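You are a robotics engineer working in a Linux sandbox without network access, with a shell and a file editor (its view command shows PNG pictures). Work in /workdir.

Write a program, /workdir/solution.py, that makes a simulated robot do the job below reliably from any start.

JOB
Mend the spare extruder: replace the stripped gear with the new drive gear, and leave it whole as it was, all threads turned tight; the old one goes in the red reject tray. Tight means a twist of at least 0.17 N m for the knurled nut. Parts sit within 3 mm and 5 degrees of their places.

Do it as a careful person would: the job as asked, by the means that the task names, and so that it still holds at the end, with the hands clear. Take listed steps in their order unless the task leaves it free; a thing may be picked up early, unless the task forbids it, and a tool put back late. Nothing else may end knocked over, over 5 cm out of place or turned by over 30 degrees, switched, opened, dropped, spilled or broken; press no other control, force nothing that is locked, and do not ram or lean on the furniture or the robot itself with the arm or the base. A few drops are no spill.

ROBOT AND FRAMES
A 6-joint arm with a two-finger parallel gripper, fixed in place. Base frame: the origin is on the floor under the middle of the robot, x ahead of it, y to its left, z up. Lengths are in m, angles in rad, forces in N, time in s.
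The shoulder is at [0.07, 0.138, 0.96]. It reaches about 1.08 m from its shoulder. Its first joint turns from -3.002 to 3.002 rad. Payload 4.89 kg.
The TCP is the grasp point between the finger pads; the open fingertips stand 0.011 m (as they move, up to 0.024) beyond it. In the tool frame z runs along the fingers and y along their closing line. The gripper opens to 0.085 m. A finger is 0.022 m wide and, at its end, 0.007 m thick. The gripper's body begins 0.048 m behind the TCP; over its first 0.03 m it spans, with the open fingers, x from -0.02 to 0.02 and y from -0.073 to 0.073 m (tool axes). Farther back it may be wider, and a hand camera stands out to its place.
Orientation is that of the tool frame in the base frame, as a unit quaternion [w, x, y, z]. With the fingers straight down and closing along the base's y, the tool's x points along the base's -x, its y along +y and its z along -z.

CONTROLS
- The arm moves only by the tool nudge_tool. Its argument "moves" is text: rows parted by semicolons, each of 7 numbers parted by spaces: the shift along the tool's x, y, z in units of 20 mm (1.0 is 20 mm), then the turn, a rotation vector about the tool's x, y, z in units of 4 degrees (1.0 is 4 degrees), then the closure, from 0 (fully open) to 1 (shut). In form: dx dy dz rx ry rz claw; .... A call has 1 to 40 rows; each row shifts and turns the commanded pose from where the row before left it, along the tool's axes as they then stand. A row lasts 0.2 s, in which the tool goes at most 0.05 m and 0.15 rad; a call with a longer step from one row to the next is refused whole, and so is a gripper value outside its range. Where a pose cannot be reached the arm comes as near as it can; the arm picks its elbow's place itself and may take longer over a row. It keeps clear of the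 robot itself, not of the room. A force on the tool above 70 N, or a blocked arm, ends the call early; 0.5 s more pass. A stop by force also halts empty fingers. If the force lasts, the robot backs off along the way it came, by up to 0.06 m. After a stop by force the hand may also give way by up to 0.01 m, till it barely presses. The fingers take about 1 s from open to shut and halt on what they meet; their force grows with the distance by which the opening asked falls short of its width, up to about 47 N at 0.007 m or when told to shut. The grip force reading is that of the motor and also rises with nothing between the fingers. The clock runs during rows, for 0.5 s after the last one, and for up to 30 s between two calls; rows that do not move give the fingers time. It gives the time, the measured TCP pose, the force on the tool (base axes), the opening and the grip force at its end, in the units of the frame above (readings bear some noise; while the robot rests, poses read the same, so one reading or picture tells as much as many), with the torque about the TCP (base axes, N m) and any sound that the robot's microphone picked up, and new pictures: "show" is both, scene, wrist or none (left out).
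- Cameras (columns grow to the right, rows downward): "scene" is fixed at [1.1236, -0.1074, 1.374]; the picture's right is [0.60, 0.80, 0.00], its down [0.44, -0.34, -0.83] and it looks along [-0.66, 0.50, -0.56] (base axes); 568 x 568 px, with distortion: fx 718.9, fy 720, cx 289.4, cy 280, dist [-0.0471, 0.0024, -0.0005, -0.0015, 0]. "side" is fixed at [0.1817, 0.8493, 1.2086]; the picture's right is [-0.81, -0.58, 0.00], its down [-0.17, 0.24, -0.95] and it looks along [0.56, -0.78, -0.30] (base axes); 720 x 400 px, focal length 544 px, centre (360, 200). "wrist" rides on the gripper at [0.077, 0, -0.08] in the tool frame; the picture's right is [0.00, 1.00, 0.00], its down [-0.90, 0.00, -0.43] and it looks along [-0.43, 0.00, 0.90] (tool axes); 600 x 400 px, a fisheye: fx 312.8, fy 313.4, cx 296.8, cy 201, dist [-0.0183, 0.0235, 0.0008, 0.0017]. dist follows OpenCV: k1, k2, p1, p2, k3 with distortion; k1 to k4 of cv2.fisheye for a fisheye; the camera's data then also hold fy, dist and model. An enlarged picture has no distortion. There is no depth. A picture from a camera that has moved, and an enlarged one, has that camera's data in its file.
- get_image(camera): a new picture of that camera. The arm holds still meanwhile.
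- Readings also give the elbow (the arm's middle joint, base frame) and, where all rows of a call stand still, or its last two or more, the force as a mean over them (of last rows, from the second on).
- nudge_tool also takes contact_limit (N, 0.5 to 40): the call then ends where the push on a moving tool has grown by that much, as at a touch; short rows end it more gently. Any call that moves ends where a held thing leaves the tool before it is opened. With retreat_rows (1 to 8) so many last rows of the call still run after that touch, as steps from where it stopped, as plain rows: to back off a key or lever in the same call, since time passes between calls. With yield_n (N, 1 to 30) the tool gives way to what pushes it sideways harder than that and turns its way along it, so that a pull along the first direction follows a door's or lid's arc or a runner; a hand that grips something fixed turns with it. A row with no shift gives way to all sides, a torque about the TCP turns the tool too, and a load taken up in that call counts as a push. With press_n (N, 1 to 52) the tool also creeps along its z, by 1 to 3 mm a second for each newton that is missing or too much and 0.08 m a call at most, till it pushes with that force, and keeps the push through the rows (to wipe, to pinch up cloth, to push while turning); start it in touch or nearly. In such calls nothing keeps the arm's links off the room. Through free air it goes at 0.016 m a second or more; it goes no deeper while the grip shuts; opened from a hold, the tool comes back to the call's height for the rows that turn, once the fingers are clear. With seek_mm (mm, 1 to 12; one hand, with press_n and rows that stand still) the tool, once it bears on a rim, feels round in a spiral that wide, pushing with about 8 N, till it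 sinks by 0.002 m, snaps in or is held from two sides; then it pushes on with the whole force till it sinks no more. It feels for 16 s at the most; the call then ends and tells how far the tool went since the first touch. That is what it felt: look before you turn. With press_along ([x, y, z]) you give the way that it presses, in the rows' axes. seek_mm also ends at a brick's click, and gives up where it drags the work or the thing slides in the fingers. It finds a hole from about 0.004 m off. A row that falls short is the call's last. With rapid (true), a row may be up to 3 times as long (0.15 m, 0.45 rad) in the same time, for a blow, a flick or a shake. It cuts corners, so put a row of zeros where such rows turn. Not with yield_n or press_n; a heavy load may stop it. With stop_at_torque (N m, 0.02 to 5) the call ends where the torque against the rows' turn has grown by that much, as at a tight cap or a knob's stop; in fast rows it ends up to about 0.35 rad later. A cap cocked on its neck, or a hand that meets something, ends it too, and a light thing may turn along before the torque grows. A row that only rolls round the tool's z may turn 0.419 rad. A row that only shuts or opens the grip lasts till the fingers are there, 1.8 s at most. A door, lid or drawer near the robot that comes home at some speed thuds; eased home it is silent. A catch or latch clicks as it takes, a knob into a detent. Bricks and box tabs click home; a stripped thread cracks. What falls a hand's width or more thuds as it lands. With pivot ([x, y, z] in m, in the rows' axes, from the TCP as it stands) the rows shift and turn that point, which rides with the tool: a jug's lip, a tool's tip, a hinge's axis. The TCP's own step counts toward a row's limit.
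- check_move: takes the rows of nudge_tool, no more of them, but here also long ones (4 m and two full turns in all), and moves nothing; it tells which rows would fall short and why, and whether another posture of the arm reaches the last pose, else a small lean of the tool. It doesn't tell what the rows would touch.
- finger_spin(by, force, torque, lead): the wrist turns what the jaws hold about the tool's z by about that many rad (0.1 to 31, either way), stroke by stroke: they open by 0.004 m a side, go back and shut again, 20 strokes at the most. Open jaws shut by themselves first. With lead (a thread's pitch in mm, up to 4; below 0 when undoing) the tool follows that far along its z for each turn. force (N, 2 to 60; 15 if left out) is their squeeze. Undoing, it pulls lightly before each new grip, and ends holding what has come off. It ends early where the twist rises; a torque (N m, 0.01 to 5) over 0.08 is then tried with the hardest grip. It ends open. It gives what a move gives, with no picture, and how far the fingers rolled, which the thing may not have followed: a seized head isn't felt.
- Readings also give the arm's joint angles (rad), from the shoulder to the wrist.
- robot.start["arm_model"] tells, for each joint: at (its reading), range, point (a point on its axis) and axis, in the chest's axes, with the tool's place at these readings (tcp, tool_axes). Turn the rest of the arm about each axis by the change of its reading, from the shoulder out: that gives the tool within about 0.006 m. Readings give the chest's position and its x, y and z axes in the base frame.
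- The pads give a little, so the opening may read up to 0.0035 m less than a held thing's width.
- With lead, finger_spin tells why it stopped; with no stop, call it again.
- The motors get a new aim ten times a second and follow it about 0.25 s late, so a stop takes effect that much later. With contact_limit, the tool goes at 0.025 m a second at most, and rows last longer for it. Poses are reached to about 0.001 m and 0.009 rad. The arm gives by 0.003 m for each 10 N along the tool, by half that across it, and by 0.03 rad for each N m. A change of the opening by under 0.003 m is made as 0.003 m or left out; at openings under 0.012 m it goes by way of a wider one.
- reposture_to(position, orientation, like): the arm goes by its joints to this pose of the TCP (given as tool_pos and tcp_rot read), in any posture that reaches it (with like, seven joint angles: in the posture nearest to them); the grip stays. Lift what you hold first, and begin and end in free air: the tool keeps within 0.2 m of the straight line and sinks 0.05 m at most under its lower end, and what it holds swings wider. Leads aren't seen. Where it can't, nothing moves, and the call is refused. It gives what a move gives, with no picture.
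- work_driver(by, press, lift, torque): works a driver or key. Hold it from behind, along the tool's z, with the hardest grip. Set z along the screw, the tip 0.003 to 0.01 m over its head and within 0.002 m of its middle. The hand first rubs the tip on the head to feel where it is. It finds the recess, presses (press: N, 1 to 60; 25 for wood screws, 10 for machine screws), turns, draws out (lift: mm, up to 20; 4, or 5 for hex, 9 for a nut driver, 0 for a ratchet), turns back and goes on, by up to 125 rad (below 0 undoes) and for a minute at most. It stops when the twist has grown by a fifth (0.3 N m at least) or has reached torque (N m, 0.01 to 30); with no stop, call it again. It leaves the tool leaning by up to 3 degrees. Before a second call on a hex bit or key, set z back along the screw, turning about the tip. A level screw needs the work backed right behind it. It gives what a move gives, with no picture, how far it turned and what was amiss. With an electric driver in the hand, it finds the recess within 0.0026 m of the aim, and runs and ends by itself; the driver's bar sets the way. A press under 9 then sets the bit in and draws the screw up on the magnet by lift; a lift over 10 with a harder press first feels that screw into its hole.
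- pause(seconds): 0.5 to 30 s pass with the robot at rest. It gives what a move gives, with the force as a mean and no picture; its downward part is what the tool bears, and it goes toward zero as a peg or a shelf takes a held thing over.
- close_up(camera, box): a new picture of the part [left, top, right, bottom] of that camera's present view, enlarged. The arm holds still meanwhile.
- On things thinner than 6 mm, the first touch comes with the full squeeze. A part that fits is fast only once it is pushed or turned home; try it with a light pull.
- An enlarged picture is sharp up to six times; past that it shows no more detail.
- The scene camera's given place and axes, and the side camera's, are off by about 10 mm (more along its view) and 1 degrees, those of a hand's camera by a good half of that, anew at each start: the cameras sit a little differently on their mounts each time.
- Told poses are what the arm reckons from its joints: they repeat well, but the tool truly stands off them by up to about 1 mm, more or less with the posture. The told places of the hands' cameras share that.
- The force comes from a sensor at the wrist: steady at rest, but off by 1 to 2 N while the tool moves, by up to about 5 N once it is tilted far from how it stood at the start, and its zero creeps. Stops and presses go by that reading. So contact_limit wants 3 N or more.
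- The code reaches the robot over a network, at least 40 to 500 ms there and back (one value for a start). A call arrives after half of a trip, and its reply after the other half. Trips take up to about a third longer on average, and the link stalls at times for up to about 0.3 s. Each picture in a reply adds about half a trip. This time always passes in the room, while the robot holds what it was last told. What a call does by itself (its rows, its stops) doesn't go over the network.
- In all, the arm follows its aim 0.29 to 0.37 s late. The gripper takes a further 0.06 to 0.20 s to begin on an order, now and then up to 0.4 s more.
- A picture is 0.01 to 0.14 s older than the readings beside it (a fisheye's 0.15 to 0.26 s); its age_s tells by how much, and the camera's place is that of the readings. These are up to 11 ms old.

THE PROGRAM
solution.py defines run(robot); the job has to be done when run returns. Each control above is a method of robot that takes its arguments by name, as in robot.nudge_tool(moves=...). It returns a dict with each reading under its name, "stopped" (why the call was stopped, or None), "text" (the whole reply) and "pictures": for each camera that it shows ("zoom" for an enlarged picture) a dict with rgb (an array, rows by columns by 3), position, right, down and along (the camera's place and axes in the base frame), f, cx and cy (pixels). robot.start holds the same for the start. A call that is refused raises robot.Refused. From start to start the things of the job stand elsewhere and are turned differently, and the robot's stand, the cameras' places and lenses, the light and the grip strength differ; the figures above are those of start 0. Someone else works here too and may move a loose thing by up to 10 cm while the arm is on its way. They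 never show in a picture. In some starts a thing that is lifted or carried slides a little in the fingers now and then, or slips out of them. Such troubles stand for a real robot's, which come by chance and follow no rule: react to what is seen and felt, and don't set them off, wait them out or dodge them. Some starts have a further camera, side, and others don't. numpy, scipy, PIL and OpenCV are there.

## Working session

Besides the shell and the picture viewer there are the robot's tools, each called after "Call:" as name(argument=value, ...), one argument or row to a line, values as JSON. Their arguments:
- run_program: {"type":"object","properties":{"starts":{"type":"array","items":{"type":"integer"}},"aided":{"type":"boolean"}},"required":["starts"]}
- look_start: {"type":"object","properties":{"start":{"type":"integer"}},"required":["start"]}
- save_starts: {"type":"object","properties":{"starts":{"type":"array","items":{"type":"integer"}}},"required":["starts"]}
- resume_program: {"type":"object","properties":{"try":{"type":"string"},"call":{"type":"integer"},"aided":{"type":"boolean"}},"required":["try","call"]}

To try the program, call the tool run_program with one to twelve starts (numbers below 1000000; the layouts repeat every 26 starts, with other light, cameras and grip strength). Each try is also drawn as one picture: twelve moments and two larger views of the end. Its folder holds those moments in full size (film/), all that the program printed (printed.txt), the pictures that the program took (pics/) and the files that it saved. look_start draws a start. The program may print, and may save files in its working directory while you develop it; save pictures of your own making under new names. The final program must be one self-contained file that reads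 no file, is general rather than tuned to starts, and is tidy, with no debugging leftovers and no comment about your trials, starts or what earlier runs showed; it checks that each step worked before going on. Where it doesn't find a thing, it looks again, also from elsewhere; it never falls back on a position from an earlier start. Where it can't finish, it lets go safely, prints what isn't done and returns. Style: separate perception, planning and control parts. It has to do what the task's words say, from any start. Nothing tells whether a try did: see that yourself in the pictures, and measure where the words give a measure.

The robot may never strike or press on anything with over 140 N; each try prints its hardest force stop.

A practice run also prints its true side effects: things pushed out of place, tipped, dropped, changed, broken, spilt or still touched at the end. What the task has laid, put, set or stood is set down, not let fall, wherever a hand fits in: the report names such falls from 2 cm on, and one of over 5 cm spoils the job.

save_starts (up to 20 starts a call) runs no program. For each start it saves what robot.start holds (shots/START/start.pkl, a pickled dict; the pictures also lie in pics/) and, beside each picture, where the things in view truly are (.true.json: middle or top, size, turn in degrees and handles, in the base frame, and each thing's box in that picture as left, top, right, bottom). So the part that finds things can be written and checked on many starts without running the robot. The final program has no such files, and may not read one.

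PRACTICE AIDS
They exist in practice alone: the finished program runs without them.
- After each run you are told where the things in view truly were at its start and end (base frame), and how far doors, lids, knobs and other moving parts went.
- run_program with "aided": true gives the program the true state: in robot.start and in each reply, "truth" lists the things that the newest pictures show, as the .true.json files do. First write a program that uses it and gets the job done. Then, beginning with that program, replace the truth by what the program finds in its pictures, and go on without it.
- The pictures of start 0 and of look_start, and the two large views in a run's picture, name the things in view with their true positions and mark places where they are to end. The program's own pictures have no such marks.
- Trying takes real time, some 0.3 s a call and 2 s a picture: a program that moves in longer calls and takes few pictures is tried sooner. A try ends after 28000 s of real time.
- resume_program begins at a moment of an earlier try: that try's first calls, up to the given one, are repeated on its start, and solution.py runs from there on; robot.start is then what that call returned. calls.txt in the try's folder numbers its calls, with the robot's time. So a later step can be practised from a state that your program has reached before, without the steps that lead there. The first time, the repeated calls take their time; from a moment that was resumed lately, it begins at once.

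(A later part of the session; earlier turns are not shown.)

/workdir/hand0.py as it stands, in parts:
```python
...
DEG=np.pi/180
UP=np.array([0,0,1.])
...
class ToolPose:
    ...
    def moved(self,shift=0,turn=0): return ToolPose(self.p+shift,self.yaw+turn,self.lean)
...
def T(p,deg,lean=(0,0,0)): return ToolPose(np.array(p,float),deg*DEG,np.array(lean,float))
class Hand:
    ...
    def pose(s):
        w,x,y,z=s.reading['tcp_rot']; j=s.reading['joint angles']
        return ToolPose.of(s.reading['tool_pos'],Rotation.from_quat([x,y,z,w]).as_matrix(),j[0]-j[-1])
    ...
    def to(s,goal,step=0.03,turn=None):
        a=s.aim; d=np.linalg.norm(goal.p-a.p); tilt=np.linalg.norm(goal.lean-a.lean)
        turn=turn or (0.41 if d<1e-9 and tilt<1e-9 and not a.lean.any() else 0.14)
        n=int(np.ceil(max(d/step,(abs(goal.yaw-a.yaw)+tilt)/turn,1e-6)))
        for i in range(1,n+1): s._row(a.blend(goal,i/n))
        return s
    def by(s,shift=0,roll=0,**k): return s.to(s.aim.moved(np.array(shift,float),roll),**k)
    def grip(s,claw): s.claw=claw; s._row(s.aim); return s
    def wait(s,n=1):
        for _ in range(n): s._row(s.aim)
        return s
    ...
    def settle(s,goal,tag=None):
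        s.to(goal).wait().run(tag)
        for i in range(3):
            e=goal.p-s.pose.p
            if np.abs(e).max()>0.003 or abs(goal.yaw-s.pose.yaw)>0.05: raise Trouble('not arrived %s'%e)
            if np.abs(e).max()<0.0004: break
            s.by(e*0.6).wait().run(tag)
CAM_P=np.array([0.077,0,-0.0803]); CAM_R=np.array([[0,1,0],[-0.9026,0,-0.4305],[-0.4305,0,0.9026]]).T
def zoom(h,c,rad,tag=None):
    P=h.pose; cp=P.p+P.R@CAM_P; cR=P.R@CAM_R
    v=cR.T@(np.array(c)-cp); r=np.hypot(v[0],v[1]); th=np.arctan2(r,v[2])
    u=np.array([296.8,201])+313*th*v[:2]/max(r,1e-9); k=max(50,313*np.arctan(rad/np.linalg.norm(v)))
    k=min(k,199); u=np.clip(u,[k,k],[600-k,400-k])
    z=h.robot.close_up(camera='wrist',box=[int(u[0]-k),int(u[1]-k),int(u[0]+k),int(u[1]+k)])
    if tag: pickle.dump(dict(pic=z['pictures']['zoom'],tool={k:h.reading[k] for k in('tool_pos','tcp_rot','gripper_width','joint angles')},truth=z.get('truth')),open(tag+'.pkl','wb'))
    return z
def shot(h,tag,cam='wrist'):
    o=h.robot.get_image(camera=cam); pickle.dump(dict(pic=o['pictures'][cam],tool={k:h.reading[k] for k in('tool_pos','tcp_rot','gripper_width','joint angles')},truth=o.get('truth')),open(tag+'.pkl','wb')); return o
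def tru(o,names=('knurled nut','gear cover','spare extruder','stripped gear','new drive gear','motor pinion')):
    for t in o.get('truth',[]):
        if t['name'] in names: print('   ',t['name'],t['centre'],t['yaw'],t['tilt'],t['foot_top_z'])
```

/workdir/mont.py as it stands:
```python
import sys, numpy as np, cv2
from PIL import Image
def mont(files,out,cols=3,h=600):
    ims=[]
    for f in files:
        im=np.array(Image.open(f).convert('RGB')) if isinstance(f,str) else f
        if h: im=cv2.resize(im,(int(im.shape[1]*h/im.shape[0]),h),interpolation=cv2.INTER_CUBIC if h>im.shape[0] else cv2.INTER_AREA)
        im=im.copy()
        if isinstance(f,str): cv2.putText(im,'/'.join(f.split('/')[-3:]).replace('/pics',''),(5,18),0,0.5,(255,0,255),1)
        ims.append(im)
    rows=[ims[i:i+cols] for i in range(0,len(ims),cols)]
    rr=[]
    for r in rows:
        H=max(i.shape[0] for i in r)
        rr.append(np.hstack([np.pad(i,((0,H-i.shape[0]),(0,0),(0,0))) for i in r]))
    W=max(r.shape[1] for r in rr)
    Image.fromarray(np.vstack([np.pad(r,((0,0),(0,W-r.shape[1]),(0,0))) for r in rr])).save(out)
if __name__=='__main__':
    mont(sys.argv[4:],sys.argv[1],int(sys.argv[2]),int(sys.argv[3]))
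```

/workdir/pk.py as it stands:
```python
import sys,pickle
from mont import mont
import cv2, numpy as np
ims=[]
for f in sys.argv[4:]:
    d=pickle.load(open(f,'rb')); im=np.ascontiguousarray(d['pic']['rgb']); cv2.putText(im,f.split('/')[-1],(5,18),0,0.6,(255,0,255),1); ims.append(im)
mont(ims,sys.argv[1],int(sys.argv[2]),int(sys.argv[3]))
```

Call:
resume_program(
  try="runs/015_start9",
  call=143,
  aided=true,
)

```text
start 9: the program ran to its end; ended at 374 s after 33 calls; force stops 0; side effects: ex gear is still touched; picture: runs/016_start9/film.png
truly, at the start (base frame, m): spare extruder middle [0.741, 0.209, 0.868], turned -47.0 degrees; motor pinion middle [0.719, 0.238, 0.889], turned -29.0 degrees; new drive gear middle [0.813, 0.406, 0.839], turned 114.0 degrees; gear cover middle [0.743, 0.211, 0.91], turned -47.0 degrees; knurled nut middle [0.703, 0.256, 0.916], turned -47.0 degrees; knurled nut middle [0.784, 0.167, 0.916], turned -47.0 degrees; stripped gear middle [0.743, 0.211, 0.89], turned -47.0 degrees; red reject tray top [0.569, 0.322, 0.824], turned -45.0 degrees; spray bottle trigger middle [0.667, 0.596, 1.0], turned to -0.0 degrees (shut 0.0, open 20.0); red reject tray middle [0.569, 0.322, 0.832], turned -45.0 degrees; alcohol spray bottle middle [0.693, 0.58, 0.932], turned -31.0 degrees; sanding block middle [0.506, 0.711, 0.835], turned 67.0 degrees; sponge middle [0.601, 0.651, 0.836]
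truly, at the end (base frame, m): spare extruder middle [0.741, 0.209, 0.868], turned -47.0 degrees; motor pinion middle [0.718, 0.238, 0.889], turned -44.0 degrees; new drive gear middle [0.743, 0.211, 0.891], turned 126.0 degrees; gear cover middle [0.85, 0.25, 0.828], turned -47.0 degrees; knurled nut middle [0.88, 0.111, 0.827], turned -135.0 degrees; knurled nut middle [0.849, 0.061, 0.827], turned 43.0 degrees; stripped gear middle [0.568, 0.322, 0.834], turned -48.0 degrees; red reject tray top [0.569, 0.322, 0.824], turned -45.0 degrees; parts board middle [0.76, 0.415, 0.829], turned -37.0 degrees; red reject tray middle [0.569, 0.322, 0.832], turned -45.0 degrees; printer plug middle [0.932, 0.423, 0.867], turned -45.0 degrees; lamp plug middle [1.013, 0.342, 0.867], turned -45.0 degrees; dryer plug middle [0.851, 0.504, 0.867], turned -45.0 degrees; alcohol spray bottle middle [0.693, 0.58, 0.932], turned -31.0 degrees; lamp head middle [1.099, 0.095, 0.977], turned to -0.0 degrees (shut 0.0, open 60.0); spray bottle trigger middle [0.667, 0.596, 1.0], turned to -0.0 degrees (shut 0.0, open 20.0)
truly, parts that move: spray bottle trigger turns from 0 (shut) to 20 (open) degrees: -0 at the start, -0 to -0 on the way, -0 at the end; lamp head turns from 0 (shut) to 60 (open) degrees: -0 at the start, -0 to -0 on the way, -0 at the end
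 9.8] T [0.01, 0.0, 0.02] w 0.018 33.7  
   height -9.999999999998899e-05
    motor pinion [0.719, 0.238, 0.889] -22.0 0 [0.88, 0.898]
    new drive gear [0.743, 0.211, 0.891] 116.0 1 [0.879, 0.902]
down 3.0 t 349.9 p [0.7434, 0.2108, 0.9151] e [-0.1 -0.2  3. ] yaw 47.9 eyaw -0.1 lean [-0.003  0.001] F [-2.2 -0.5  9.2] T [0.06, -0.08, 0.01] w 0.018 33.9  
   height 0.0
    motor pinion [0.719, 0.238, 0.889] -23.0 0 [0.88, 0.898]
    new drive gear [0.743, 0.211, 0.891] 117.0 1 [0.879, 0.902]
down 4.5 t 353.9 p [0.7433, 0.2108, 0.9151] e [-0.2 -0.2  3. ] yaw 49.4 eyaw -0.1 lean [-0.002 -0.001] F [-1.8 -0.4  9.6] T [0.05, -0.02, 0.01] w 0.018 34.0  
   height 0.0
    motor pinion [0.718, 0.238, 0.889] -24.0 0 [0.88, 0.898]
    new drive gear [0.743, 0.211, 0.891] 118.0 1 [0.879, 0.902]
down 6.0 t 357.8 p [0.7432, 0.211, 0.9151] e [-0.3  0.   3. ] yaw 50.9 eyaw -0.1 lean [-0.004  0.   ] F [-1.9  0.   9.4] T [-0.03, -0.02, 0.01] w 0.018 33.4  
   height 0.0
    motor pinion [0.718, 0.238, 0.889] -27.0 0 [0.88, 0.898]
    new drive gear [0.743, 0.211, 0.891] 120.0 1 [0.879, 0.902]
down 7.5 t 361.7 p [0.7436, 0.2109, 0.9152] e [ 0.1 -0.1  3.1] yaw 52.4 eyaw -0.1 lean [-0.004  0.   ] F [-1.9 -0.1  9.3] T [0.0, -0.01, 0.0] w 0.018 33.7  
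   height 9.999999999998899e-05
    motor pinion [0.718, 0.238, 0.889] -30.0 0 [0.88, 0.898]
    new drive gear [0.743, 0.211, 0.891] 122.0 1 [0.879, 0.902]
down 9.0 t 365.6 p [0.7433, 0.2108, 0.915] e [-0.2 -0.2  2.9] yaw 53.9 eyaw -0.1 lean [-0.004 -0.   ] F [-1.7 -0.8  9.5] T [0.11, 0.02, 0.02] w 0.018 34.1  
   height -9.999999999998899e-05
    motor pinion [0.718, 0.238, 0.889] -35.0 0 [0.88, 0.898]
    new drive gear [0.743, 0.211, 0.891] 123.0 1 [0.879, 0.902]
down 10.5 t 369.8 p [0.7436, 0.211, 0.9149] e [0.1 0.  2.8] yaw 55.5 eyaw 0.0 lean [-0.004 -0.   ] F [-0.4 -0.1  1.6] T [0.04, -0.09, 0.02] w 0.018 33.6 stopped in row 8: the force on the tool changed by as much as was asked; the commanded pose now lies on the row's line, as far along as the tool got 
   height -0.00019999999999997797
    motor pinion [0.718, 0.238, 0.889] -39.0 0 [0.88, 0.898]
    new drive gear [0.743, 0.211, 0.891] 125.0 1 [0.879, 0.902]
down 12.0 t 373.8 p [0.7434, 0.2108, 0.915] e [-0.1 -0.2  2.9] yaw 57.1 eyaw 0.1 lean [-0.004 -0.   ] F [-1.2 -0.1  7.3] T [0.01, -0.01, 0.01] w 0.018 34.0  
   height -9.999999999998899e-05
    motor pinion [0.718, 0.238, 0.889] -44.0 0 [0.88, 0.898]
    new drive gear [0.743, 0.211, 0.891] 126.0 1 [0.879, 0.902]
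```

```bash
cd /workdir && cut -c1-190 runs/016_start9/printed.txt
```

```text
over t 330.9 p [0.7429, 0.2113, 0.9447] e [-0.4  0.2 -0.4] yaw 45.0 eyaw 0.0 lean [0.002 0.001] F [-0.3 -0.2  0.8] T [0.05, -0.03, 0.02] w 0.018 33.8  
over t 332.1 p [0.743, 0.2113, 0.9448] e [-0.5  0.3 -0.5] yaw 45.0 eyaw 0.0 lean [0.002 0.001] F [-0.3 -0.1  1. ] T [0.02, -0.04, 0.01] w 0.018 33.6  
down t 334.9 p [0.7431, 0.2106, 0.9269] e [-0.4 -0.4 -0.2] yaw 45.0 eyaw 0.0 lean [0.002 0.001] F [-0.6 -0.4  0.8] T [0.05, -0.09, 0.02] w 0.018 33.8  
down -2.0 t 338.1 p [0.7433, 0.2105, 0.9249] e [-0.2 -0.5 12.8] yaw 42.9 eyaw -0.1 lean [0.008 0.001] F [-0.3  0.   1.6] T [0.03, -0.06, 0.02] w 0.018 34.3 stopped in row 6: the force on the
   height 0.009800000000000031
    motor pinion [0.719, 0.238, 0.889] -29.0 3 [0.879, 0.899]
    new drive gear [0.743, 0.211, 0.9] 112.0 2 [0.889, 0.912]
down 0.0 t 342.1 p [0.743, 0.2108, 0.9151] e [-0.5 -0.2  3. ] yaw 44.9 eyaw -0.1 lean [-0.001  0.002] F [-1.6  0.   7.7] T [-0.01, -0.03, 0.0] w 0.018 34.0  
   height 0.0
    motor pinion [0.719, 0.238, 0.889] -22.0 0 [0.88, 0.898]
    new drive gear [0.743, 0.211, 0.891] 114.0 1 [0.879, 0.902]
down 1.5 t 346.0 p [0.7433, 0.2109, 0.915] e [-0.2 -0.1  2.9] yaw 46.5 eyaw 0.0 lean [-0.002 -0.001] F [-1.7 -0.2  9.8] T [0.01, 0.0, 0.02] w 0.018 33.7  
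   height -9.999999999998899e-05
    motor pinion [0.719, 0.238, 0.889] -22.0 0 [0.88, 0.898]
    new drive gear [0.743, 0.211, 0.891] 116.0 1 [0.879, 0.902]
down 3.0 t 349.9 p [0.7434, 0.2108, 0.9151] e [-0.1 -0.2  3. ] yaw 47.9 eyaw -0.1 lean [-0.003  0.001] F [-2.2 -0.5  9.2] T [0.06, -0.08, 0.01] w 0.018 33.9  
   height 0.0
    motor pinion [0.719, 0.238, 0.889] -23.0 0 [0.88, 0.898]
    new drive gear [0.743, 0.211, 0.891] 117.0 1 [0.879, 0.902]
down 4.5 t 353.9 p [0.7433, 0.2108, 0.9151] e [-0.2 -0.2  3. ] yaw 49.4 eyaw -0.1 lean [-0.002 -0.001] F [-1.8 -0.4  9.6] T [0.05, -0.02, 0.01] w 0.018 34.0  
   height 0.0
    motor pinion [0.718, 0.238, 0.889] -24.0 0 [0.88, 0.898]
    new drive gear [0.743, 0.211, 0.891] 118.0 1 [0.879, 0.902]
down 6.0 t 357.8 p [0.7432, 0.211, 0.9151] e [-0.3  0.   3. ] yaw 50.9 eyaw -0.1 lean [-0.004  0.   ] F [-1.9  0.   9.4] T [-0.03, -0.02, 0.01] w 0.018 33.4  
   height 0.0
    motor pinion [0.718, 0.238, 0.889] -27.0 0 [0.88, 0.898]
    new drive gear [0.743, 0.211, 0.891] 120.0 1 [0.879, 0.902]
down 7.5 t 361.7 p [0.7436, 0.2109, 0.9152] e [ 0.1 -0.1  3.1] yaw 52.4 eyaw -0.1 lean [-0.004  0.   ] F [-1.9 -0.1  9.3] T [0.0, -0.01, 0.0] w 0.018 33.7  
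   height 9.999999999998899e-05
    motor pinion [0.718, 0.238, 0.889] -30.0 0 [0.88, 0.898]
    new drive gear [0.743, 0.211, 0.891] 122.0 1 [0.879, 0.902]
down 9.0 t 365.6 p [0.7433, 0.2108, 0.915] e [-0.2 -0.2  2.9] yaw 53.9 eyaw -0.1 lean [-0.004 -0.   ] F [-1.7 -0.8  9.5] T [0.11, 0.02, 0.02] w 0.018 34.1  
   height -9.999999999998899e-05
    motor pinion [0.718, 0.238, 0.889] -35.0 0 [0.88, 0.898]
    new drive gear [0.743, 0.211, 0.891] 123.0 1 [0.879, 0.902]
down 10.5 t 369.8 p [0.7436, 0.211, 0.9149] e [0.1 0.  2.8] yaw 55.5 eyaw 0.0 lean [-0.004 -0.   ] F [-0.4 -0.1  1.6] T [0.04, -0.09, 0.02] w 0.018 33.6 stopped in row 8: the force on the to
   height -0.00019999999999997797
    motor pinion [0.718, 0.238, 0.889] -39.0 0 [0.88, 0.898]
    new drive gear [0.743, 0.211, 0.891] 125.0 1 [0.879, 0.902]
down 12.0 t 373.8 p [0.7434, 0.2108, 0.915] e [-0.1 -0.2  2.9] yaw 57.1 eyaw 0.1 lean [-0.004 -0.   ] F [-1.2 -0.1  7.3] T [0.01, -0.01, 0.01] w 0.018 34.0  
   height -9.999999999998899e-05
    motor pinion [0.718, 0.238, 0.889] -44.0 0 [0.88, 0.898]
    new drive gear [0.743, 0.211, 0.891] 126.0 1 [0.879, 0.902]
```

```bash
cd /workdir && tail -1 runs/016_start9/calls.txt; cat > solution.py <<'E'
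import sys; sys.path.insert(0,'/workdir')
from hand0 import *
Y=-47
def up(h): h.to(ToolPose(np.array([*h.aim.p[:2],0.975]),h.aim.yaw))
def run(robot):
    h=Hand(robot); h.claw=1
    n=[np.array([0.7027,0.2553,0]),np.array([0.7839,0.1669,0])]; c=(n[0]+n[1])/2
    h.by(UP*0.003)
    h.grip(0.6).by(UP*0.06).wait(2).run('up'); tru(zoom(h,c+UP*0.889,0.05,'new_seated'))
    h.claw=0.5; up(h); h.to(T([0.85,0.25,0.975],Y)).run(); h.settle(T([0.85,0.2502,0.8451],Y),'at'); h.grip(1).wait().run('grip')
    up(h); h.to(T(c+UP*0.975,Y)).run(); h.settle(T(c+UP*0.945+[0.001,0,0],Y),'over'); zoom(h,c+UP*0.925,0.085,'cover_held2')
    h.to(T([*h.aim.p[:2],0.922],Y),step=0.002).run('down',contact_limit=10)
    h.grip(0.5).by(UP*0.06).wait(2).run('up'); tru(zoom(h,c+UP*0.909,0.085,'cover_seated'))
    h.to(T([0.8494,0.061,0.975],45)).run(); h.settle(T([0.8494,0.061,0.8508],45),'at'); h.grip(0.8).run('grip')
    up(h); h.to(T(n[1]+UP*0.975,Y+180)).run(); h.settle(T(n[1]+UP*0.951,Y+180),'over'); zoom(h,h.aim.p-UP*0.027,0.025,'nut_held2')
    h.by(-UP*0.008,step=0.001).run('down',contact_limit=4)
    z=h.pose.p[2]
    h.by(-UP*0.001)
    for k in range(20):
        stop=h.by(-UP*0.0005).by(0,-np.pi,turn=0.3).wait(2).run('turn%d'%k,stop_at_torque=0.08)
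        if stop: break
        z-=0.0005
        h.grip(0.62).to(T([*h.aim.p[:2],z+0.005],Y)).by(0,np.pi).by(-UP*0.005).grip(0.8).run('grip')
    tru(zoom(h,h.aim.p-UP*0.027,0.025,'nut_tight'))
    h.wait(3).run('rest')
E
```

```text
176 373.9 s get_image
```

Call:
resume_program(
  try="runs/016_start9",
  call=176,
  aided=true,
)

```text
start 9: the program crashed; ended at 382 s after 4 calls; force stops 0; side effects: none; picture: runs/017_start9/film.png
truly, at the start (base frame, m): spare extruder middle [0.741, 0.209, 0.868], turned -47.0 degrees; motor pinion middle [0.719, 0.238, 0.889], turned -29.0 degrees; new drive gear middle [0.813, 0.406, 0.839], turned 114.0 degrees; gear cover middle [0.743, 0.211, 0.91], turned -47.0 degrees; knurled nut middle [0.703, 0.256, 0.916], turned -47.0 degrees; knurled nut middle [0.784, 0.167, 0.916], turned -47.0 degrees; stripped gear middle [0.743, 0.211, 0.89], turned -47.0 degrees; red reject tray top [0.569, 0.322, 0.824], turned -45.0 degrees; spray bottle trigger middle [0.667, 0.596, 1.0], turned to -0.0 degrees (shut 0.0, open 20.0); red reject tray middle [0.569, 0.322, 0.832], turned -45.0 degrees; alcohol spray bottle middle [0.693, 0.58, 0.932], turned -31.0 degrees; sanding block middle [0.506, 0.711, 0.835], turned 67.0 degrees; sponge middle [0.601, 0.651, 0.836]
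truly, at the end (base frame, m): spare extruder middle [0.741, 0.209, 0.868], turned -47.0 degrees; motor pinion middle [0.719, 0.238, 0.889], turned -45.0 degrees; new drive gear middle [0.743, 0.211, 0.89], turned 126.0 degrees; gear cover middle [0.85, 0.25, 0.828], turned -47.0 degrees; knurled nut middle [0.88, 0.111, 0.827], turned -135.0 degrees; knurled nut middle [0.849, 0.061, 0.827], turned 43.0 degrees; stripped gear middle [0.568, 0.322, 0.834], turned -48.0 degrees; red reject tray top [0.569, 0.322, 0.824], turned -45.0 degrees; lamp plug middle [1.013, 0.342, 0.867], turned -45.0 degrees; printer plug middle [0.932, 0.423, 0.867], turned -45.0 degrees; parts board middle [0.76, 0.415, 0.829], turned -37.0 degrees; dryer plug middle [0.851, 0.504, 0.867], turned -45.0 degrees; red reject tray middle [0.569, 0.322, 0.832], turned -45.0 degrees; alcohol spray bottle middle [0.693, 0.58, 0.932], turned -31.0 degrees; desk lamp middle [1.196, 0.028, 0.882], turned -45.0 degrees; spray bottle trigger middle [0.667, 0.596, 1.0], turned to -0.0 degrees (shut 0.0, open 20.0)
truly, parts that move: spray bottle trigger turns from 0 (shut) to 20 (open) degrees: -0 at the start, -0 to -0 on the way, -0 at the end; lamp head turns from 0 (shut) to 60 (open) degrees: -0 at the start, -0 to -0 on the way, -0 at the end
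up t 376.3 p [0.7435, 0.2105, 0.9746] e [ 0.1 -0.4 -3.4] yaw 57.1 eyaw 0.0 lean [-0.004 -0.   ] F [-0.71 -0.61  0.68] T [0.12, -0.04, 0.0] w 0.0336 0.0  
    spare extruder [0.741, 0.209, 0.868] -47.0 0 [0.82, 0.917]
    motor pinion [0.719, 0.238, 0.889] -45.0 0 [0.88, 0.898]
    new drive gear [0.743, 0.211, 0.89] 126.0 0 [0.88, 0.901]
    gear cover [0.85, 0.25, 0.828] -47.0 0 [0.82, 0.837]
    knurled nut [0.88, 0.111, 0.827] -135.0 0 [0.82, 0.834]
    knurled nut [0.849, 0.061, 0.827] 43.0 0 [0.82, 0.834]
    stripped gear [0.568, 0.322, 0.834] -48.0 0 [0.824, 0.845]
at t 382.2 p [0.8504, 0.2493, 0.8421] e [ 0.4 -0.9 -3. ] yaw -47.1 eyaw -0.1 lean [0.002 0.004] F [-0.3 -0.6  1.3] T [0.08, -0.04, 0.01] w 0.0428 0.0  
Traceback (most recent call last):
  File "solution.py", line 10, in run
    h.claw=0.5; up(h); h.to(T([0.85,0.25,0.975],Y)).run(); h.settle(T([0.85,0.2502,0.8451],Y),'at'); h.grip(1).wait().run('grip')
                                                           ~~~~~~~~^^^^^^^^^^^^^^^^^^^^^^^^^^^^^^^^
  File "/workdir/hand0.py", line 75, in settle
    if np.abs(e).max()>0.003 or abs(goal.yaw-s.pose.yaw)>0.05: raise Trouble('not arrived %s'%e)
                                                               ^^^^^^^^^^^^^^^^^^^^^^^^^^^^^^^^^
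hand0.Trouble: not arrived [-0.0004  0.0009  0.003 ]
```

```bash
cd /workdir && cut -c1-190 runs/017_start9/printed.txt; tail -1 runs/017_start9/calls.txt
```

```text
up t 376.3 p [0.7435, 0.2105, 0.9746] e [ 0.1 -0.4 -3.4] yaw 57.1 eyaw 0.0 lean [-0.004 -0.   ] F [-0.71 -0.61  0.68] T [0.12, -0.04, 0.0] w 0.0336 0.0  
    spare extruder [0.741, 0.209, 0.868] -47.0 0 [0.82, 0.917]
    motor pinion [0.719, 0.238, 0.889] -45.0 0 [0.88, 0.898]
    new drive gear [0.743, 0.211, 0.89] 126.0 0 [0.88, 0.901]
    gear cover [0.85, 0.25, 0.828] -47.0 0 [0.82, 0.837]
    knurled nut [0.88, 0.111, 0.827] -135.0 0 [0.82, 0.834]
    knurled nut [0.849, 0.061, 0.827] 43.0 0 [0.82, 0.834]
    stripped gear [0.568, 0.322, 0.834] -48.0 0 [0.824, 0.845]
at t 382.2 p [0.8504, 0.2493, 0.8421] e [ 0.4 -0.9 -3. ] yaw -47.1 eyaw -0.1 lean [0.002 0.004] F [-0.3 -0.6  1.3] T [0.08, -0.04, 0.01] w 0.0428 0.0  
Traceback (most recent call last):
  File "solution.py", line 10, in run
    h.claw=0.5; up(h); h.to(T([0.85,0.25,0.975],Y)).run(); h.settle(T([0.85,0.2502,0.8451],Y),'at'); h.grip(1).wait().run('grip')
                                                           ~~~~~~~~^^^^^^^^^^^^^^^^^^^^^^^^^^^^^^^^
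  File "/workdir/hand0.py", line 75, in settle
    if np.abs(e).max()>0.003 or abs(goal.yaw-s.pose.yaw)>0.05: raise Trouble('not arrived %s'%e)
                                                               ^^^^^^^^^^^^^^^^^^^^^^^^^^^^^^^^^
hand0.Trouble: not arrived [-0.0004  0.0009  0.003 ]
180 382.2 s nudge_tool
```

```bash
cd /workdir && python3 - <<'E'
s=open('hand0.py').read()
s=s.replace("if np.abs(e).max()>0.003 or","if np.abs(e).max()>0.008 or").replace("s.by(e*0.6).wait().run(tag)","""if np.abs(e).max()>0.0015: s.aim=s.aim.moved(-(s.aim.p-s.pose.p)); s.to(goal).wait().run(tag)
            else: s.by(e*0.6).wait().run(tag)""")
open('hand0.py','w').write(s)
s=open('solution.py').read()
s=s.replace("""    h.by(UP*0.003)
    h.grip(0.6).by(UP*0.06).wait(2).run('up'); tru(zoom(h,c+UP*0.889,0.05,'new_seated'))
    h.claw=0.5; up(h); h.to(T([0.85,0.25,0.975],Y)).run(); h.settle""","    h.claw=0.5; h.settle")
open('solution.py','w').write(s)
E
```

```text
(no output)
```

Call:
resume_program(
  try="runs/017_start9",
  call=180,
  aided=true,
)

```text
start 9: the program crashed; ended at 391 s after 6 calls; force stops 0; side effects: none; picture: runs/018_start9/film.png
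truly, at the start (base frame, m): spare extruder middle [0.741, 0.209, 0.868], turned -47.0 degrees; motor pinion middle [0.719, 0.238, 0.889], turned -29.0 degrees; new drive gear middle [0.813, 0.406, 0.839], turned 114.0 degrees; gear cover middle [0.743, 0.211, 0.91], turned -47.0 degrees; knurled nut middle [0.703, 0.256, 0.916], turned -47.0 degrees; knurled nut middle [0.784, 0.167, 0.916], turned -47.0 degrees; stripped gear middle [0.743, 0.211, 0.89], turned -47.0 degrees; red reject tray top [0.569, 0.322, 0.824], turned -45.0 degrees; spray bottle trigger middle [0.667, 0.596, 1.0], turned to -0.0 degrees (shut 0.0, open 20.0); red reject tray middle [0.569, 0.322, 0.832], turned -45.0 degrees; alcohol spray bottle middle [0.693, 0.58, 0.932], turned -31.0 degrees; sanding block middle [0.506, 0.711, 0.835], turned 67.0 degrees; sponge middle [0.601, 0.651, 0.836]
truly, at the end (base frame, m): spare extruder middle [0.741, 0.209, 0.868], turned -47.0 degrees; motor pinion middle [0.719, 0.238, 0.889], turned -49.0 degrees; new drive gear middle [0.743, 0.211, 0.89], turned 125.0 degrees; gear cover middle [0.827, 0.288, 0.828], turned -55.0 degrees; knurled nut middle [0.88, 0.111, 0.827], turned -135.0 degrees; knurled nut middle [0.849, 0.061, 0.827], turned 43.0 degrees; stripped gear middle [0.568, 0.322, 0.834], turned -48.0 degrees; red reject tray top [0.569, 0.322, 0.824], turned -45.0 degrees; parts board middle [0.76, 0.415, 0.829], turned -37.0 degrees; red reject tray middle [0.569, 0.322, 0.832], turned -45.0 degrees; printer plug middle [0.932, 0.423, 0.867], turned -45.0 degrees; lamp plug middle [1.013, 0.342, 0.867], turned -45.0 degrees; dryer plug middle [0.851, 0.504, 0.867], turned -45.0 degrees; alcohol spray bottle middle [0.693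, 0.58, 0.932], turned -31.0 degrees; lamp head middle [1.099, 0.095, 0.977], turned to -0.0 degrees (shut 0.0, open 60.0); spray bottle trigger middle [0.667, 0.596, 1.0], turned to -0.0 degrees (shut 0.0, open 20.0)
truly, parts that move: spray bottle trigger turns from 0 (shut) to 20 (open) degrees: -0 at the start, -0 to -0 on the way, -0 at the end; lamp head turns from 0 (shut) to 60 (open) degrees: -0 at the start, -0 to -0 on the way, -0 at the end
at t 383.4 p [0.8494, 0.2503, 0.8452] e [-0.6  0.1  0.1] yaw -47.0 eyaw -0.0 lean [0.003 0.003] F [-0.3 -0.7  0.7] T [0.09, -0.04, 0.01] w 0.0428 0.0  
at t 384.6 p [0.8505, 0.2502, 0.845] e [ 0.1  0.1 -0. ] yaw -47.0 eyaw -0.0 lean [0.003 0.003] F [-0.3 -0.8  0.7] T [0.1, -0.04, 0.0] w 0.0428 0.0  
at t 385.8 p [0.8505, 0.2502, 0.845] e [ 0.4  0.1 -0.1] yaw -47.0 eyaw -0.0 lean [0.003 0.003] F [-0.7 -0.3  0.6] T [0.03, -0.1, 0.01] w 0.0428 0.1  
at t 387.0 p [0.8495, 0.2503, 0.8454] e [-0.3  0.2  0.2] yaw -47.0 eyaw -0.0 lean [0.003 0.003] F [-0.1 -0.7  0.6] T [0.1, -0.02, 0.0] w 0.0428 0.2  
grip t 388.6 p [0.8496, 0.2503, 0.8456] e [-0.2  0.2  0.4] yaw -47.1 eyaw -0.1 lean [ 0.002 -0.005] F [-0.37 -0.37  0.91] T [0.0, -0.07, 0.0] w 0.028 34.5  
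None t 391.2 p [0.7432, 0.2118, 0.9747] e [-0.1  0.7 -0.3] yaw -47.1 eyaw -0.1 lean [ 0.002 -0.005] F [ 0.1 -0.3  0.9] T [0.04, 0.02, 0.02] w 0.0 11.8 stopped in row 9: the held thing left the tool; the commanded pose is now the measured one 
Traceback (most recent call last):
  File "solution.py", line 9, in run
    up(h); h.to(T(c+UP*0.975,Y)).run(); h.settle(T(c+UP*0.945+[0.001,0,0],Y),'over'); zoom(h,c+UP*0.925,0.085,'cover_held2')
           ~~~~~~~~~~~~~~~~~~~~~~~~~^^
  File "/workdir/hand0.py", line 67, in run
    if 'left the tool' in why: raise Dropped(why)
                               ^^^^^^^^^^^^^^^^^^
hand0.Dropped: stopped in row 9: the held thing left the tool; the commanded pose is now the measured one
```

```bash
cd /workdir && cut -c1-190 runs/018_start9/printed.txt; tail -4 runs/018_start9/calls.txt
```

```text
at t 383.4 p [0.8494, 0.2503, 0.8452] e [-0.6  0.1  0.1] yaw -47.0 eyaw -0.0 lean [0.003 0.003] F [-0.3 -0.7  0.7] T [0.09, -0.04, 0.01] w 0.0428 0.0  
at t 384.6 p [0.8505, 0.2502, 0.845] e [ 0.1  0.1 -0. ] yaw -47.0 eyaw -0.0 lean [0.003 0.003] F [-0.3 -0.8  0.7] T [0.1, -0.04, 0.0] w 0.0428 0.0  
at t 385.8 p [0.8505, 0.2502, 0.845] e [ 0.4  0.1 -0.1] yaw -47.0 eyaw -0.0 lean [0.003 0.003] F [-0.7 -0.3  0.6] T [0.03, -0.1, 0.01] w 0.0428 0.1  
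at t 387.0 p [0.8495, 0.2503, 0.8454] e [-0.3  0.2  0.2] yaw -47.0 eyaw -0.0 lean [0.003 0.003] F [-0.1 -0.7  0.6] T [0.1, -0.02, 0.0] w 0.0428 0.2  
grip t 388.6 p [0.8496, 0.2503, 0.8456] e [-0.2  0.2  0.4] yaw -47.1 eyaw -0.1 lean [ 0.002 -0.005] F [-0.37 -0.37  0.91] T [0.0, -0.07, 0.0] w 0.028 34.5  
None t 391.2 p [0.7432, 0.2118, 0.9747] e [-0.1  0.7 -0.3] yaw -47.1 eyaw -0.1 lean [ 0.002 -0.005] F [ 0.1 -0.3  0.9] T [0.04, 0.02, 0.02] w 0.0 11.8 stopped in row 9: the held thing left t
Traceback (most recent call last):
  File "solution.py", line 9, in run
    up(h); h.to(T(c+UP*0.975,Y)).run(); h.settle(T(c+UP*0.945+[0.001,0,0],Y),'over'); zoom(h,c+UP*0.925,0.085,'cover_held2')
           ~~~~~~~~~~~~~~~~~~~~~~~~~^^
  File "/workdir/hand0.py", line 67, in run
    if 'left the tool' in why: raise Dropped(why)
                               ^^^^^^^^^^^^^^^^^^
hand0.Dropped: stopped in row 9: the held thing left the tool; the commanded pose is now the measured one
183 385.8 s nudge_tool
184 387.0 s nudge_tool
185 388.6 s nudge_tool
186 391.2 s nudge_tool
```

```bash
cd /workdir && python3 - <<'E'
s=open('solution.py').read()
s=s.replace("""    h.claw=0.5; h.settle(T([0.85,0.2502,0.8451],Y),'at');""","""    h.claw=0.5; h.to(T([0.827,0.288,0.975],-55)).wait(2).run(); tru(zoom(h,[0.827,0.288,0.827],0.085,'cover_fallen')); h.settle(T([0.827,0.288,0.8451],-55),'at');""").replace("+[0.001,0,0]","")
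open('solution.py','w').write(s)
E
```

```text
(no output)
```

Call:
resume_program(
  try="runs/018_start9",
  call=186,
  aided=true,
)

```text
start 9: the program crashed; ended at 424 s after 20 calls; force stops 0; side effects: none; picture: runs/019_start9/film.png
truly, at the start (base frame, m): spare extruder middle [0.741, 0.209, 0.868], turned -47.0 degrees; motor pinion middle [0.719, 0.238, 0.889], turned -29.0 degrees; new drive gear middle [0.813, 0.406, 0.839], turned 114.0 degrees; gear cover middle [0.743, 0.211, 0.91], turned -47.0 degrees; knurled nut middle [0.703, 0.256, 0.916], turned -47.0 degrees; knurled nut middle [0.784, 0.167, 0.916], turned -47.0 degrees; stripped gear middle [0.743, 0.211, 0.89], turned -47.0 degrees; red reject tray top [0.569, 0.322, 0.824], turned -45.0 degrees; spray bottle trigger middle [0.667, 0.596, 1.0], turned to -0.0 degrees (shut 0.0, open 20.0); red reject tray middle [0.569, 0.322, 0.832], turned -45.0 degrees; alcohol spray bottle middle [0.693, 0.58, 0.932], turned -31.0 degrees; sanding block middle [0.506, 0.711, 0.835], turned 67.0 degrees; sponge middle [0.601, 0.651, 0.836]
truly, at the end (base frame, m): spare extruder middle [0.741, 0.209, 0.868], turned -47.0 degrees; motor pinion middle [0.719, 0.238, 0.889], turned -47.0 degrees; new drive gear middle [0.743, 0.211, 0.89], turned 126.0 degrees; gear cover middle [0.879, 0.346, 0.828], turned -52.0 degrees; knurled nut middle [0.88, 0.111, 0.827], turned -135.0 degrees; knurled nut middle [0.842, 0.072, 0.827], turned 47.0 degrees; stripped gear middle [0.568, 0.322, 0.834], turned -48.0 degrees; red reject tray top [0.569, 0.322, 0.824], turned -45.0 degrees; lamp head middle [1.099, 0.095, 0.977], turned to -0.0 degrees (shut 0.0, open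 60.0); printer plug middle [0.932, 0.423, 0.867], turned -45.0 degrees; parts board middle [0.76, 0.415, 0.829], turned -37.0 degrees; lamp switch middle [1.181, 0.052, 0.857], turned to -12.0 degrees (shut -12.0, open 12.0); red reject tray middle [0.569, 0.322, 0.832], turned -45.0 degrees; desk lamp middle [1.196, 0.028, 0.882], turned -45.0 degrees; dryer plug middle [0.851, 0.504, 0.867], turned -45.0 degrees
truly, parts that move: spray bottle trigger turns from 0 (shut) to 20 (open) degrees: -0 at the start, -0 to -0 on the way, -0 at the end; lamp head turns from 0 (shut) to 60 (open) degrees: -0 at the start, -0 to -0 on the way, -0 at the end; lamp switch turns from -12 (shut) to 12 (open) degrees: -12 at the start, -12 to -12 on the way, -12 at the end
06, -0.07, 0.0] w 0.0 27.5  
down t 409.0 p [0.7433, 0.2114, 0.9309] e [-0.5  0.2  8.9] yaw -47.2 eyaw -0.2 lean [-0.002  0.001] F [-0.3 -0.2  1.2] T [0.03, -0.07, 0.01] w 0.0 24.1 stopped in row 12: the force on the tool changed by as much as was asked; the commanded pose now lies on the row's line, as far along as the tool got 
up t 411.6 p [0.7433, 0.2111, 0.9902] e [-0.5 -0.1 -0.7] yaw -47.2 eyaw -0.2 lean [-0.002  0.001] F [-0.76 -0.26  0.68] T [0.04, -0.06, 0.01] w 0.0428 0.1  
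    spare extruder [0.741, 0.209, 0.868] -47.0 0 [0.82, 0.917]
    motor pinion [0.719, 0.238, 0.889] -47.0 0 [0.88, 0.898]
    new drive gear [0.743, 0.211, 0.89] 126.0 0 [0.88, 0.901]
    gear cover [0.879, 0.346, 0.828] -52.0 180 [0.82, 0.837]
    knurled nut [0.88, 0.111, 0.827] -135.0 0 [0.82, 0.834]
    knurled nut [0.849, 0.061, 0.827] 43.0 0 [0.82, 0.834]
    stripped gear [0.568, 0.322, 0.834] -48.0 0 [0.824, 0.845]
at t 417.1 p [0.8482, 0.0606, 0.8513] e [-1.2 -0.4  0.5] yaw 44.7 eyaw -0.3 lean [0.    0.004] F [-0.6 -0.3  0.7] T [0.06, -0.07, 0.01] w 0.0428 0.0  
at t 418.3 p [0.8491, 0.0605, 0.8504] e [-1.  -0.7 -0.1] yaw 44.7 eyaw -0.3 lean [0.    0.004] F [-0.5 -0.3  1.1] T [0.05, -0.07, 0.02] w 0.0428 0.0  
at t 419.5 p [0.8492, 0.0611, 0.8508] e [-1.1 -0.4  0.1] yaw 44.7 eyaw -0.3 lean [0.    0.004] F [-0.8 -0.4  0.6] T [0.06, -0.11, 0.01] w 0.0428 0.0  
grip t 421.6 p [0.8492, 0.061, 0.8509] e [-1.1 -0.5  0.2] yaw 44.7 eyaw -0.3 lean [0.    0.004] F [-0.66 -0.31  0.88] T [0.06, -0.07, 0.02] w 0.024 32.9  
None t 424.0 p [0.8291, 0.0938, 0.9755] e [ 45.2 -73.1   0.5] yaw 71.8 eyaw -61.2 lean [ 0. -0.] F [-0.6 -0.1  1. ] T [0.02, -0.09, 0.0] w 0.0172 0.0 stopped in row 9: the held thing left the tool; the commanded pose is now the measured one ['heard: thud']
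Traceback (most recent call last):
  File "solution.py", line 13, in run
    up(h); h.to(T(n[1]+UP*0.975,Y+180)).run(); h.settle(T(n[1]+UP*0.951,Y+180),'over'); zoom(h,h.aim.p-UP*0.027,0.025,'nut_held2')
           ~~~~~~~~~~~~~~~~~~~~~~~~~~~~~~~~^^
  File "/workdir/hand0.py", line 67, in run
    if 'left the tool' in why: raise Dropped(why)
                               ^^^^^^^^^^^^^^^^^^
hand0.Dropped: stopped in row 9: the held thing left the tool; the commanded pose is now the measured one
```

```bash
cd /workdir && cut -c1-190 runs/019_start9/printed.txt; tail -4 runs/019_start9/calls.txt
```

```text
    spare extruder [0.741, 0.209, 0.868] -47.0 0 [0.82, 0.917]
    motor pinion [0.719, 0.238, 0.889] -47.0 0 [0.88, 0.898]
    new drive gear [0.743, 0.211, 0.89] 126.0 0 [0.88, 0.901]
    gear cover [0.879, 0.346, 0.828] -52.0 180 [0.82, 0.837]
    knurled nut [0.88, 0.111, 0.827] -135.0 0 [0.82, 0.834]
    knurled nut [0.849, 0.061, 0.827] 43.0 0 [0.82, 0.834]
    stripped gear [0.568, 0.322, 0.834] -48.0 0 [0.824, 0.845]
at t 395.3 p [0.8265, 0.2879, 0.8447] e [-0.5 -0.1 -0.4] yaw -55.1 eyaw -0.1 lean [-0.004  0.   ] F [ 0.  -0.4  1.1] T [0.07, 0.01, 0.02] w 0.0424 0.1  
at t 396.5 p [0.8266, 0.2879, 0.8449] e [-0.7 -0.2 -0.4] yaw -55.1 eyaw -0.1 lean [-0.004  0.   ] F [-0.2 -0.4  1.1] T [0.06, 0.0, 0.0] w 0.0424 0.0  
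grip t 398.2 p [0.8266, 0.2879, 0.8449] e [-0.7 -0.2 -0.4] yaw -55.1 eyaw -0.1 lean [-0.004  0.   ] F [-0.21 -0.52  1.24] T [0.07, -0.04, 0.01] w 0.0 27.2  
over t 402.2 p [0.7428, 0.2108, 0.9453] e [-0.5 -0.3  0.3] yaw -47.2 eyaw -0.2 lean [-0.002  0.001] F [-0.5 -0.2  1.3] T [0.03, -0.06, 0.02] w 0.0 27.7  
over t 403.4 p [0.7428, 0.2108, 0.9453] e [-0.8 -0.5  0.5] yaw -47.2 eyaw -0.2 lean [-0.002  0.001] F [-0.5 -0.2  1.1] T [0.04, -0.07, 0.01] w 0.0 27.2  
over t 404.6 p [0.7434, 0.2115, 0.9445] e [-0.5  0.  -0.1] yaw -47.2 eyaw -0.2 lean [-0.002  0.001] F [-0.3 -0.3  1.4] T [0.05, -0.05, 0.01] w 0.0 27.6  
over t 405.8 p [0.7434, 0.2114, 0.9445] e [-0.4  0.2 -0.4] yaw -47.2 eyaw -0.2 lean [-0.002  0.001] F [-0.5 -0.4  1.2] T [0.06, -0.07, 0.0] w 0.0 27.5  
down t 409.0 p [0.7433, 0.2114, 0.9309] e [-0.5  0.2  8.9] yaw -47.2 eyaw -0.2 lean [-0.002  0.001] F [-0.3 -0.2  1.2] T [0.03, -0.07, 0.01] w 0.0 24.1 stopped in row 12: the force on the to
up t 411.6 p [0.7433, 0.2111, 0.9902] e [-0.5 -0.1 -0.7] yaw -47.2 eyaw -0.2 lean [-0.002  0.001] F [-0.76 -0.26  0.68] T [0.04, -0.06, 0.01] w 0.0428 0.1  
    spare extruder [0.741, 0.209, 0.868] -47.0 0 [0.82, 0.917]
    motor pinion [0.719, 0.238, 0.889] -47.0 0 [0.88, 0.898]
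    new drive gear [0.743, 0.211, 0.89] 126.0 0 [0.88, 0.901]
    gear cover [0.879, 0.346, 0.828] -52.0 180 [0.82, 0.837]
    knurled nut [0.88, 0.111, 0.827] -135.0 0 [0.82, 0.834]
    knurled nut [0.849, 0.061, 0.827] 43.0 0 [0.82, 0.834]
    stripped gear [0.568, 0.322, 0.834] -48.0 0 [0.824, 0.845]
at t 417.1 p [0.8482, 0.0606, 0.8513] e [-1.2 -0.4  0.5] yaw 44.7 eyaw -0.3 lean [0.    0.004] F [-0.6 -0.3  0.7] T [0.06, -0.07, 0.01] w 0.0428 0.0  
at t 418.3 p [0.8491, 0.0605, 0.8504] e [-1.  -0.7 -0.1] yaw 44.7 eyaw -0.3 lean [0.    0.004] F [-0.5 -0.3  1.1] T [0.05, -0.07, 0.02] w 0.0428 0.0  
at t 419.5 p [0.8492, 0.0611, 0.8508] e [-1.1 -0.4  0.1] yaw 44.7 eyaw -0.3 lean [0.    0.004] F [-0.8 -0.4  0.6] T [0.06, -0.11, 0.01] w 0.0428 0.0  
grip t 421.6 p [0.8492, 0.061, 0.8509] e [-1.1 -0.5  0.2] yaw 44.7 eyaw -0.3 lean [0.    0.004] F [-0.66 -0.31  0.88] T [0.06, -0.07, 0.02] w 0.024 32.9  
None t 424.0 p [0.8291, 0.0938, 0.9755] e [ 45.2 -73.1   0.5] yaw 71.8 eyaw -61.2 lean [ 0. -0.] F [-0.6 -0.1  1. ] T [0.02, -0.09, 0.0] w 0.0172 0.0 stopped in row 9: the held thing left th
Traceback (most recent call last):
  File "solution.py", line 13, in run
    up(h); h.to(T(n[1]+UP*0.975,Y+180)).run(); h.settle(T(n[1]+UP*0.951,Y+180),'over'); zoom(h,h.aim.p-UP*0.027,0.025,'nut_held2')
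           ~~~~~~~~~~~~~~~~~~~~~~~~~~~~~~~~^^
  File "/workdir/hand0.py", line 67, in run
    if 'left the tool' in why: raise Dropped(why)
                               ^^^^^^^^^^^^^^^^^^
hand0.Dropped: stopped in row 9: the held thing left the tool; the commanded pose is now the measured one
203 418.3 s nudge_tool
204 419.5 s nudge_tool
205 421.6 s nudge_tool
206 424.0 s nudge_tool
```

```bash
cd /workdir && ls runs/018_start9/film runs/019_start9/film; python3 pk.py v/b.png 1 600 runs/019_start9/cover_fallen.pkl
```

```text
runs/018_start9/film:
00_374s.png
01_374s.png
02_374s.png
03_374s.png
04_374s.png
05_374s.png
06_391s.png
07_391s.png
08_391s.png
09_391s.png
10_391s.png
11_391s.png

runs/019_start9/film:
00_374s.png
01_374s.png
02_395s.png
03_395s.png
04_395s.png
05_395s.png
06_417s.png
07_417s.png
08_417s.png
09_417s.png
10_424s.png
11_424s.png
```

View /workdir/runs/018_start9/film.png

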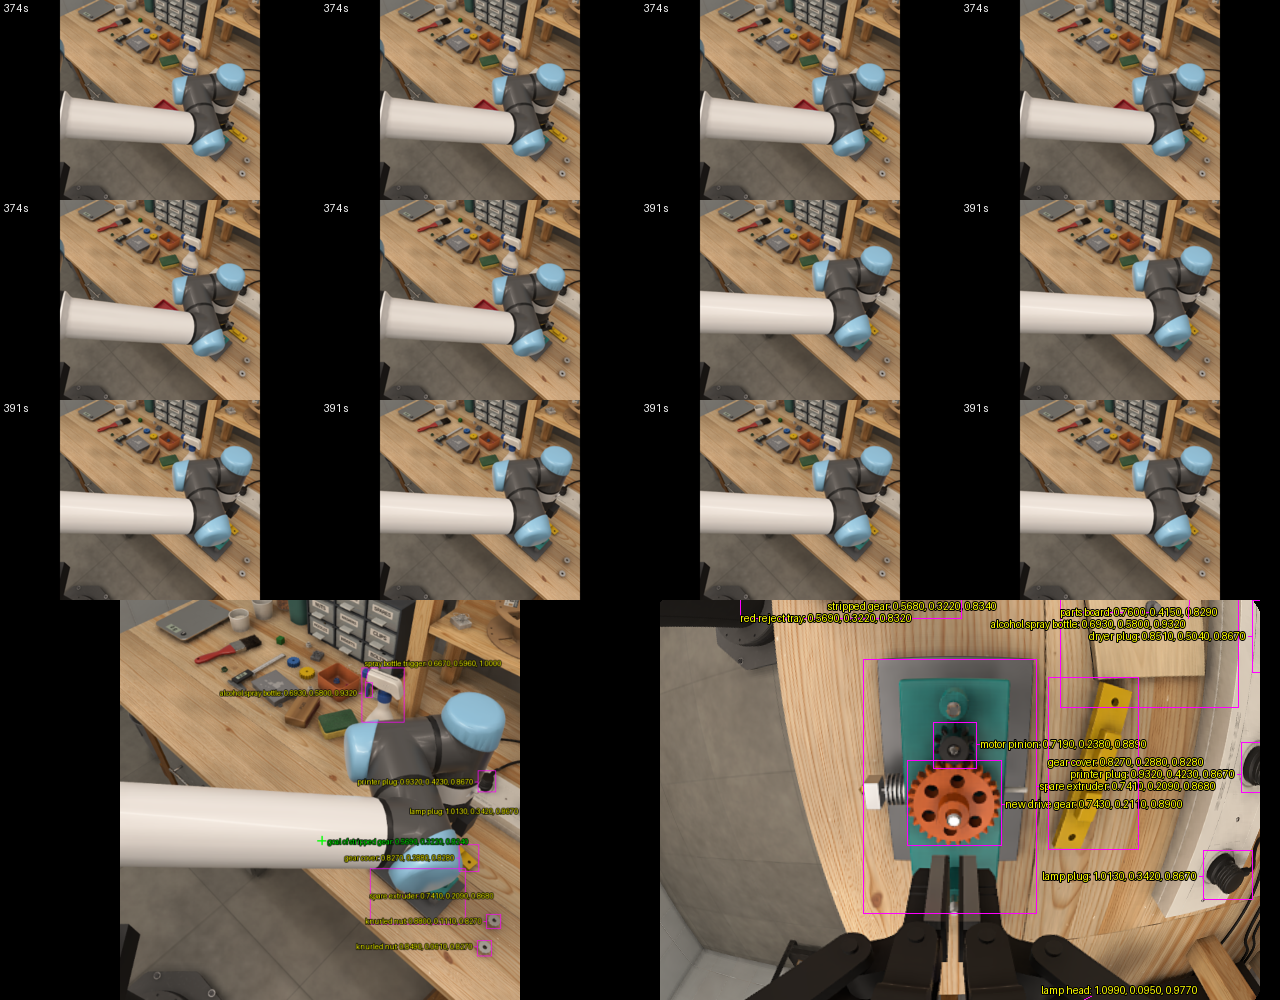

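```bash
cd /workdir && cat > solution.py <<'E'
import sys; sys.path.insert(0,'/workdir')
from hand0 import *
Y=-11
def run(robot):
    h=Hand(robot)
    c=np.array([0.914,0.208,0])
    h.claw=0.5
    h.to(T([0.8,0.18,1.1],Y)).to(T(c+UP*0.97,Y)).run('over')
    h.settle(T(c+UP*(0.897+0.0238),Y),'at'); h.grip(1).wait().run('grip')
    for i in range(4):
        h.by([-0.02,-0.004,0],step=0.005).run('drag'); 
    h.wait(3).run('rest')
    tru(shot(h,'dragged'))
    h.grip(0.5).by(UP*0.05).wait(2).run('up')
    o=shot(h,'after'); tru(o)
    n=max([t['centre'] for t in o['truth'] if t['name']=='knurled nut']); n=np.array([*n[:2],0])
    h.claw=0.6
    h.settle(T(n+UP*0.97,Y+30),'over');h.settle(T(n+UP*0.9395,Y+30),'at'); h.grip(0.8).run('grip')
    print('tight test as found')
    for i in range(4): h.by(0,-1*DEG).wait(2).run('cw')
    for i in range(12): h.by(0,1.5*DEG).wait(2).run('ccw')
    h.by(0,90*DEG).wait(2).run('ccw')
    h.by(0,-130*DEG,turn=0.1).wait(2).run('cw',stop_at_torque=0.08)
    h.wait(3).run('rest')
    tru(shot(h,'a'))
    for i in range(16):
        h.by(0,-2*DEG).wait(3).run('cw')
        if abs(h.reading['torque'][2])>0.4: break
    tru(shot(h,'b'))
E
```

```text
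(no output)
```

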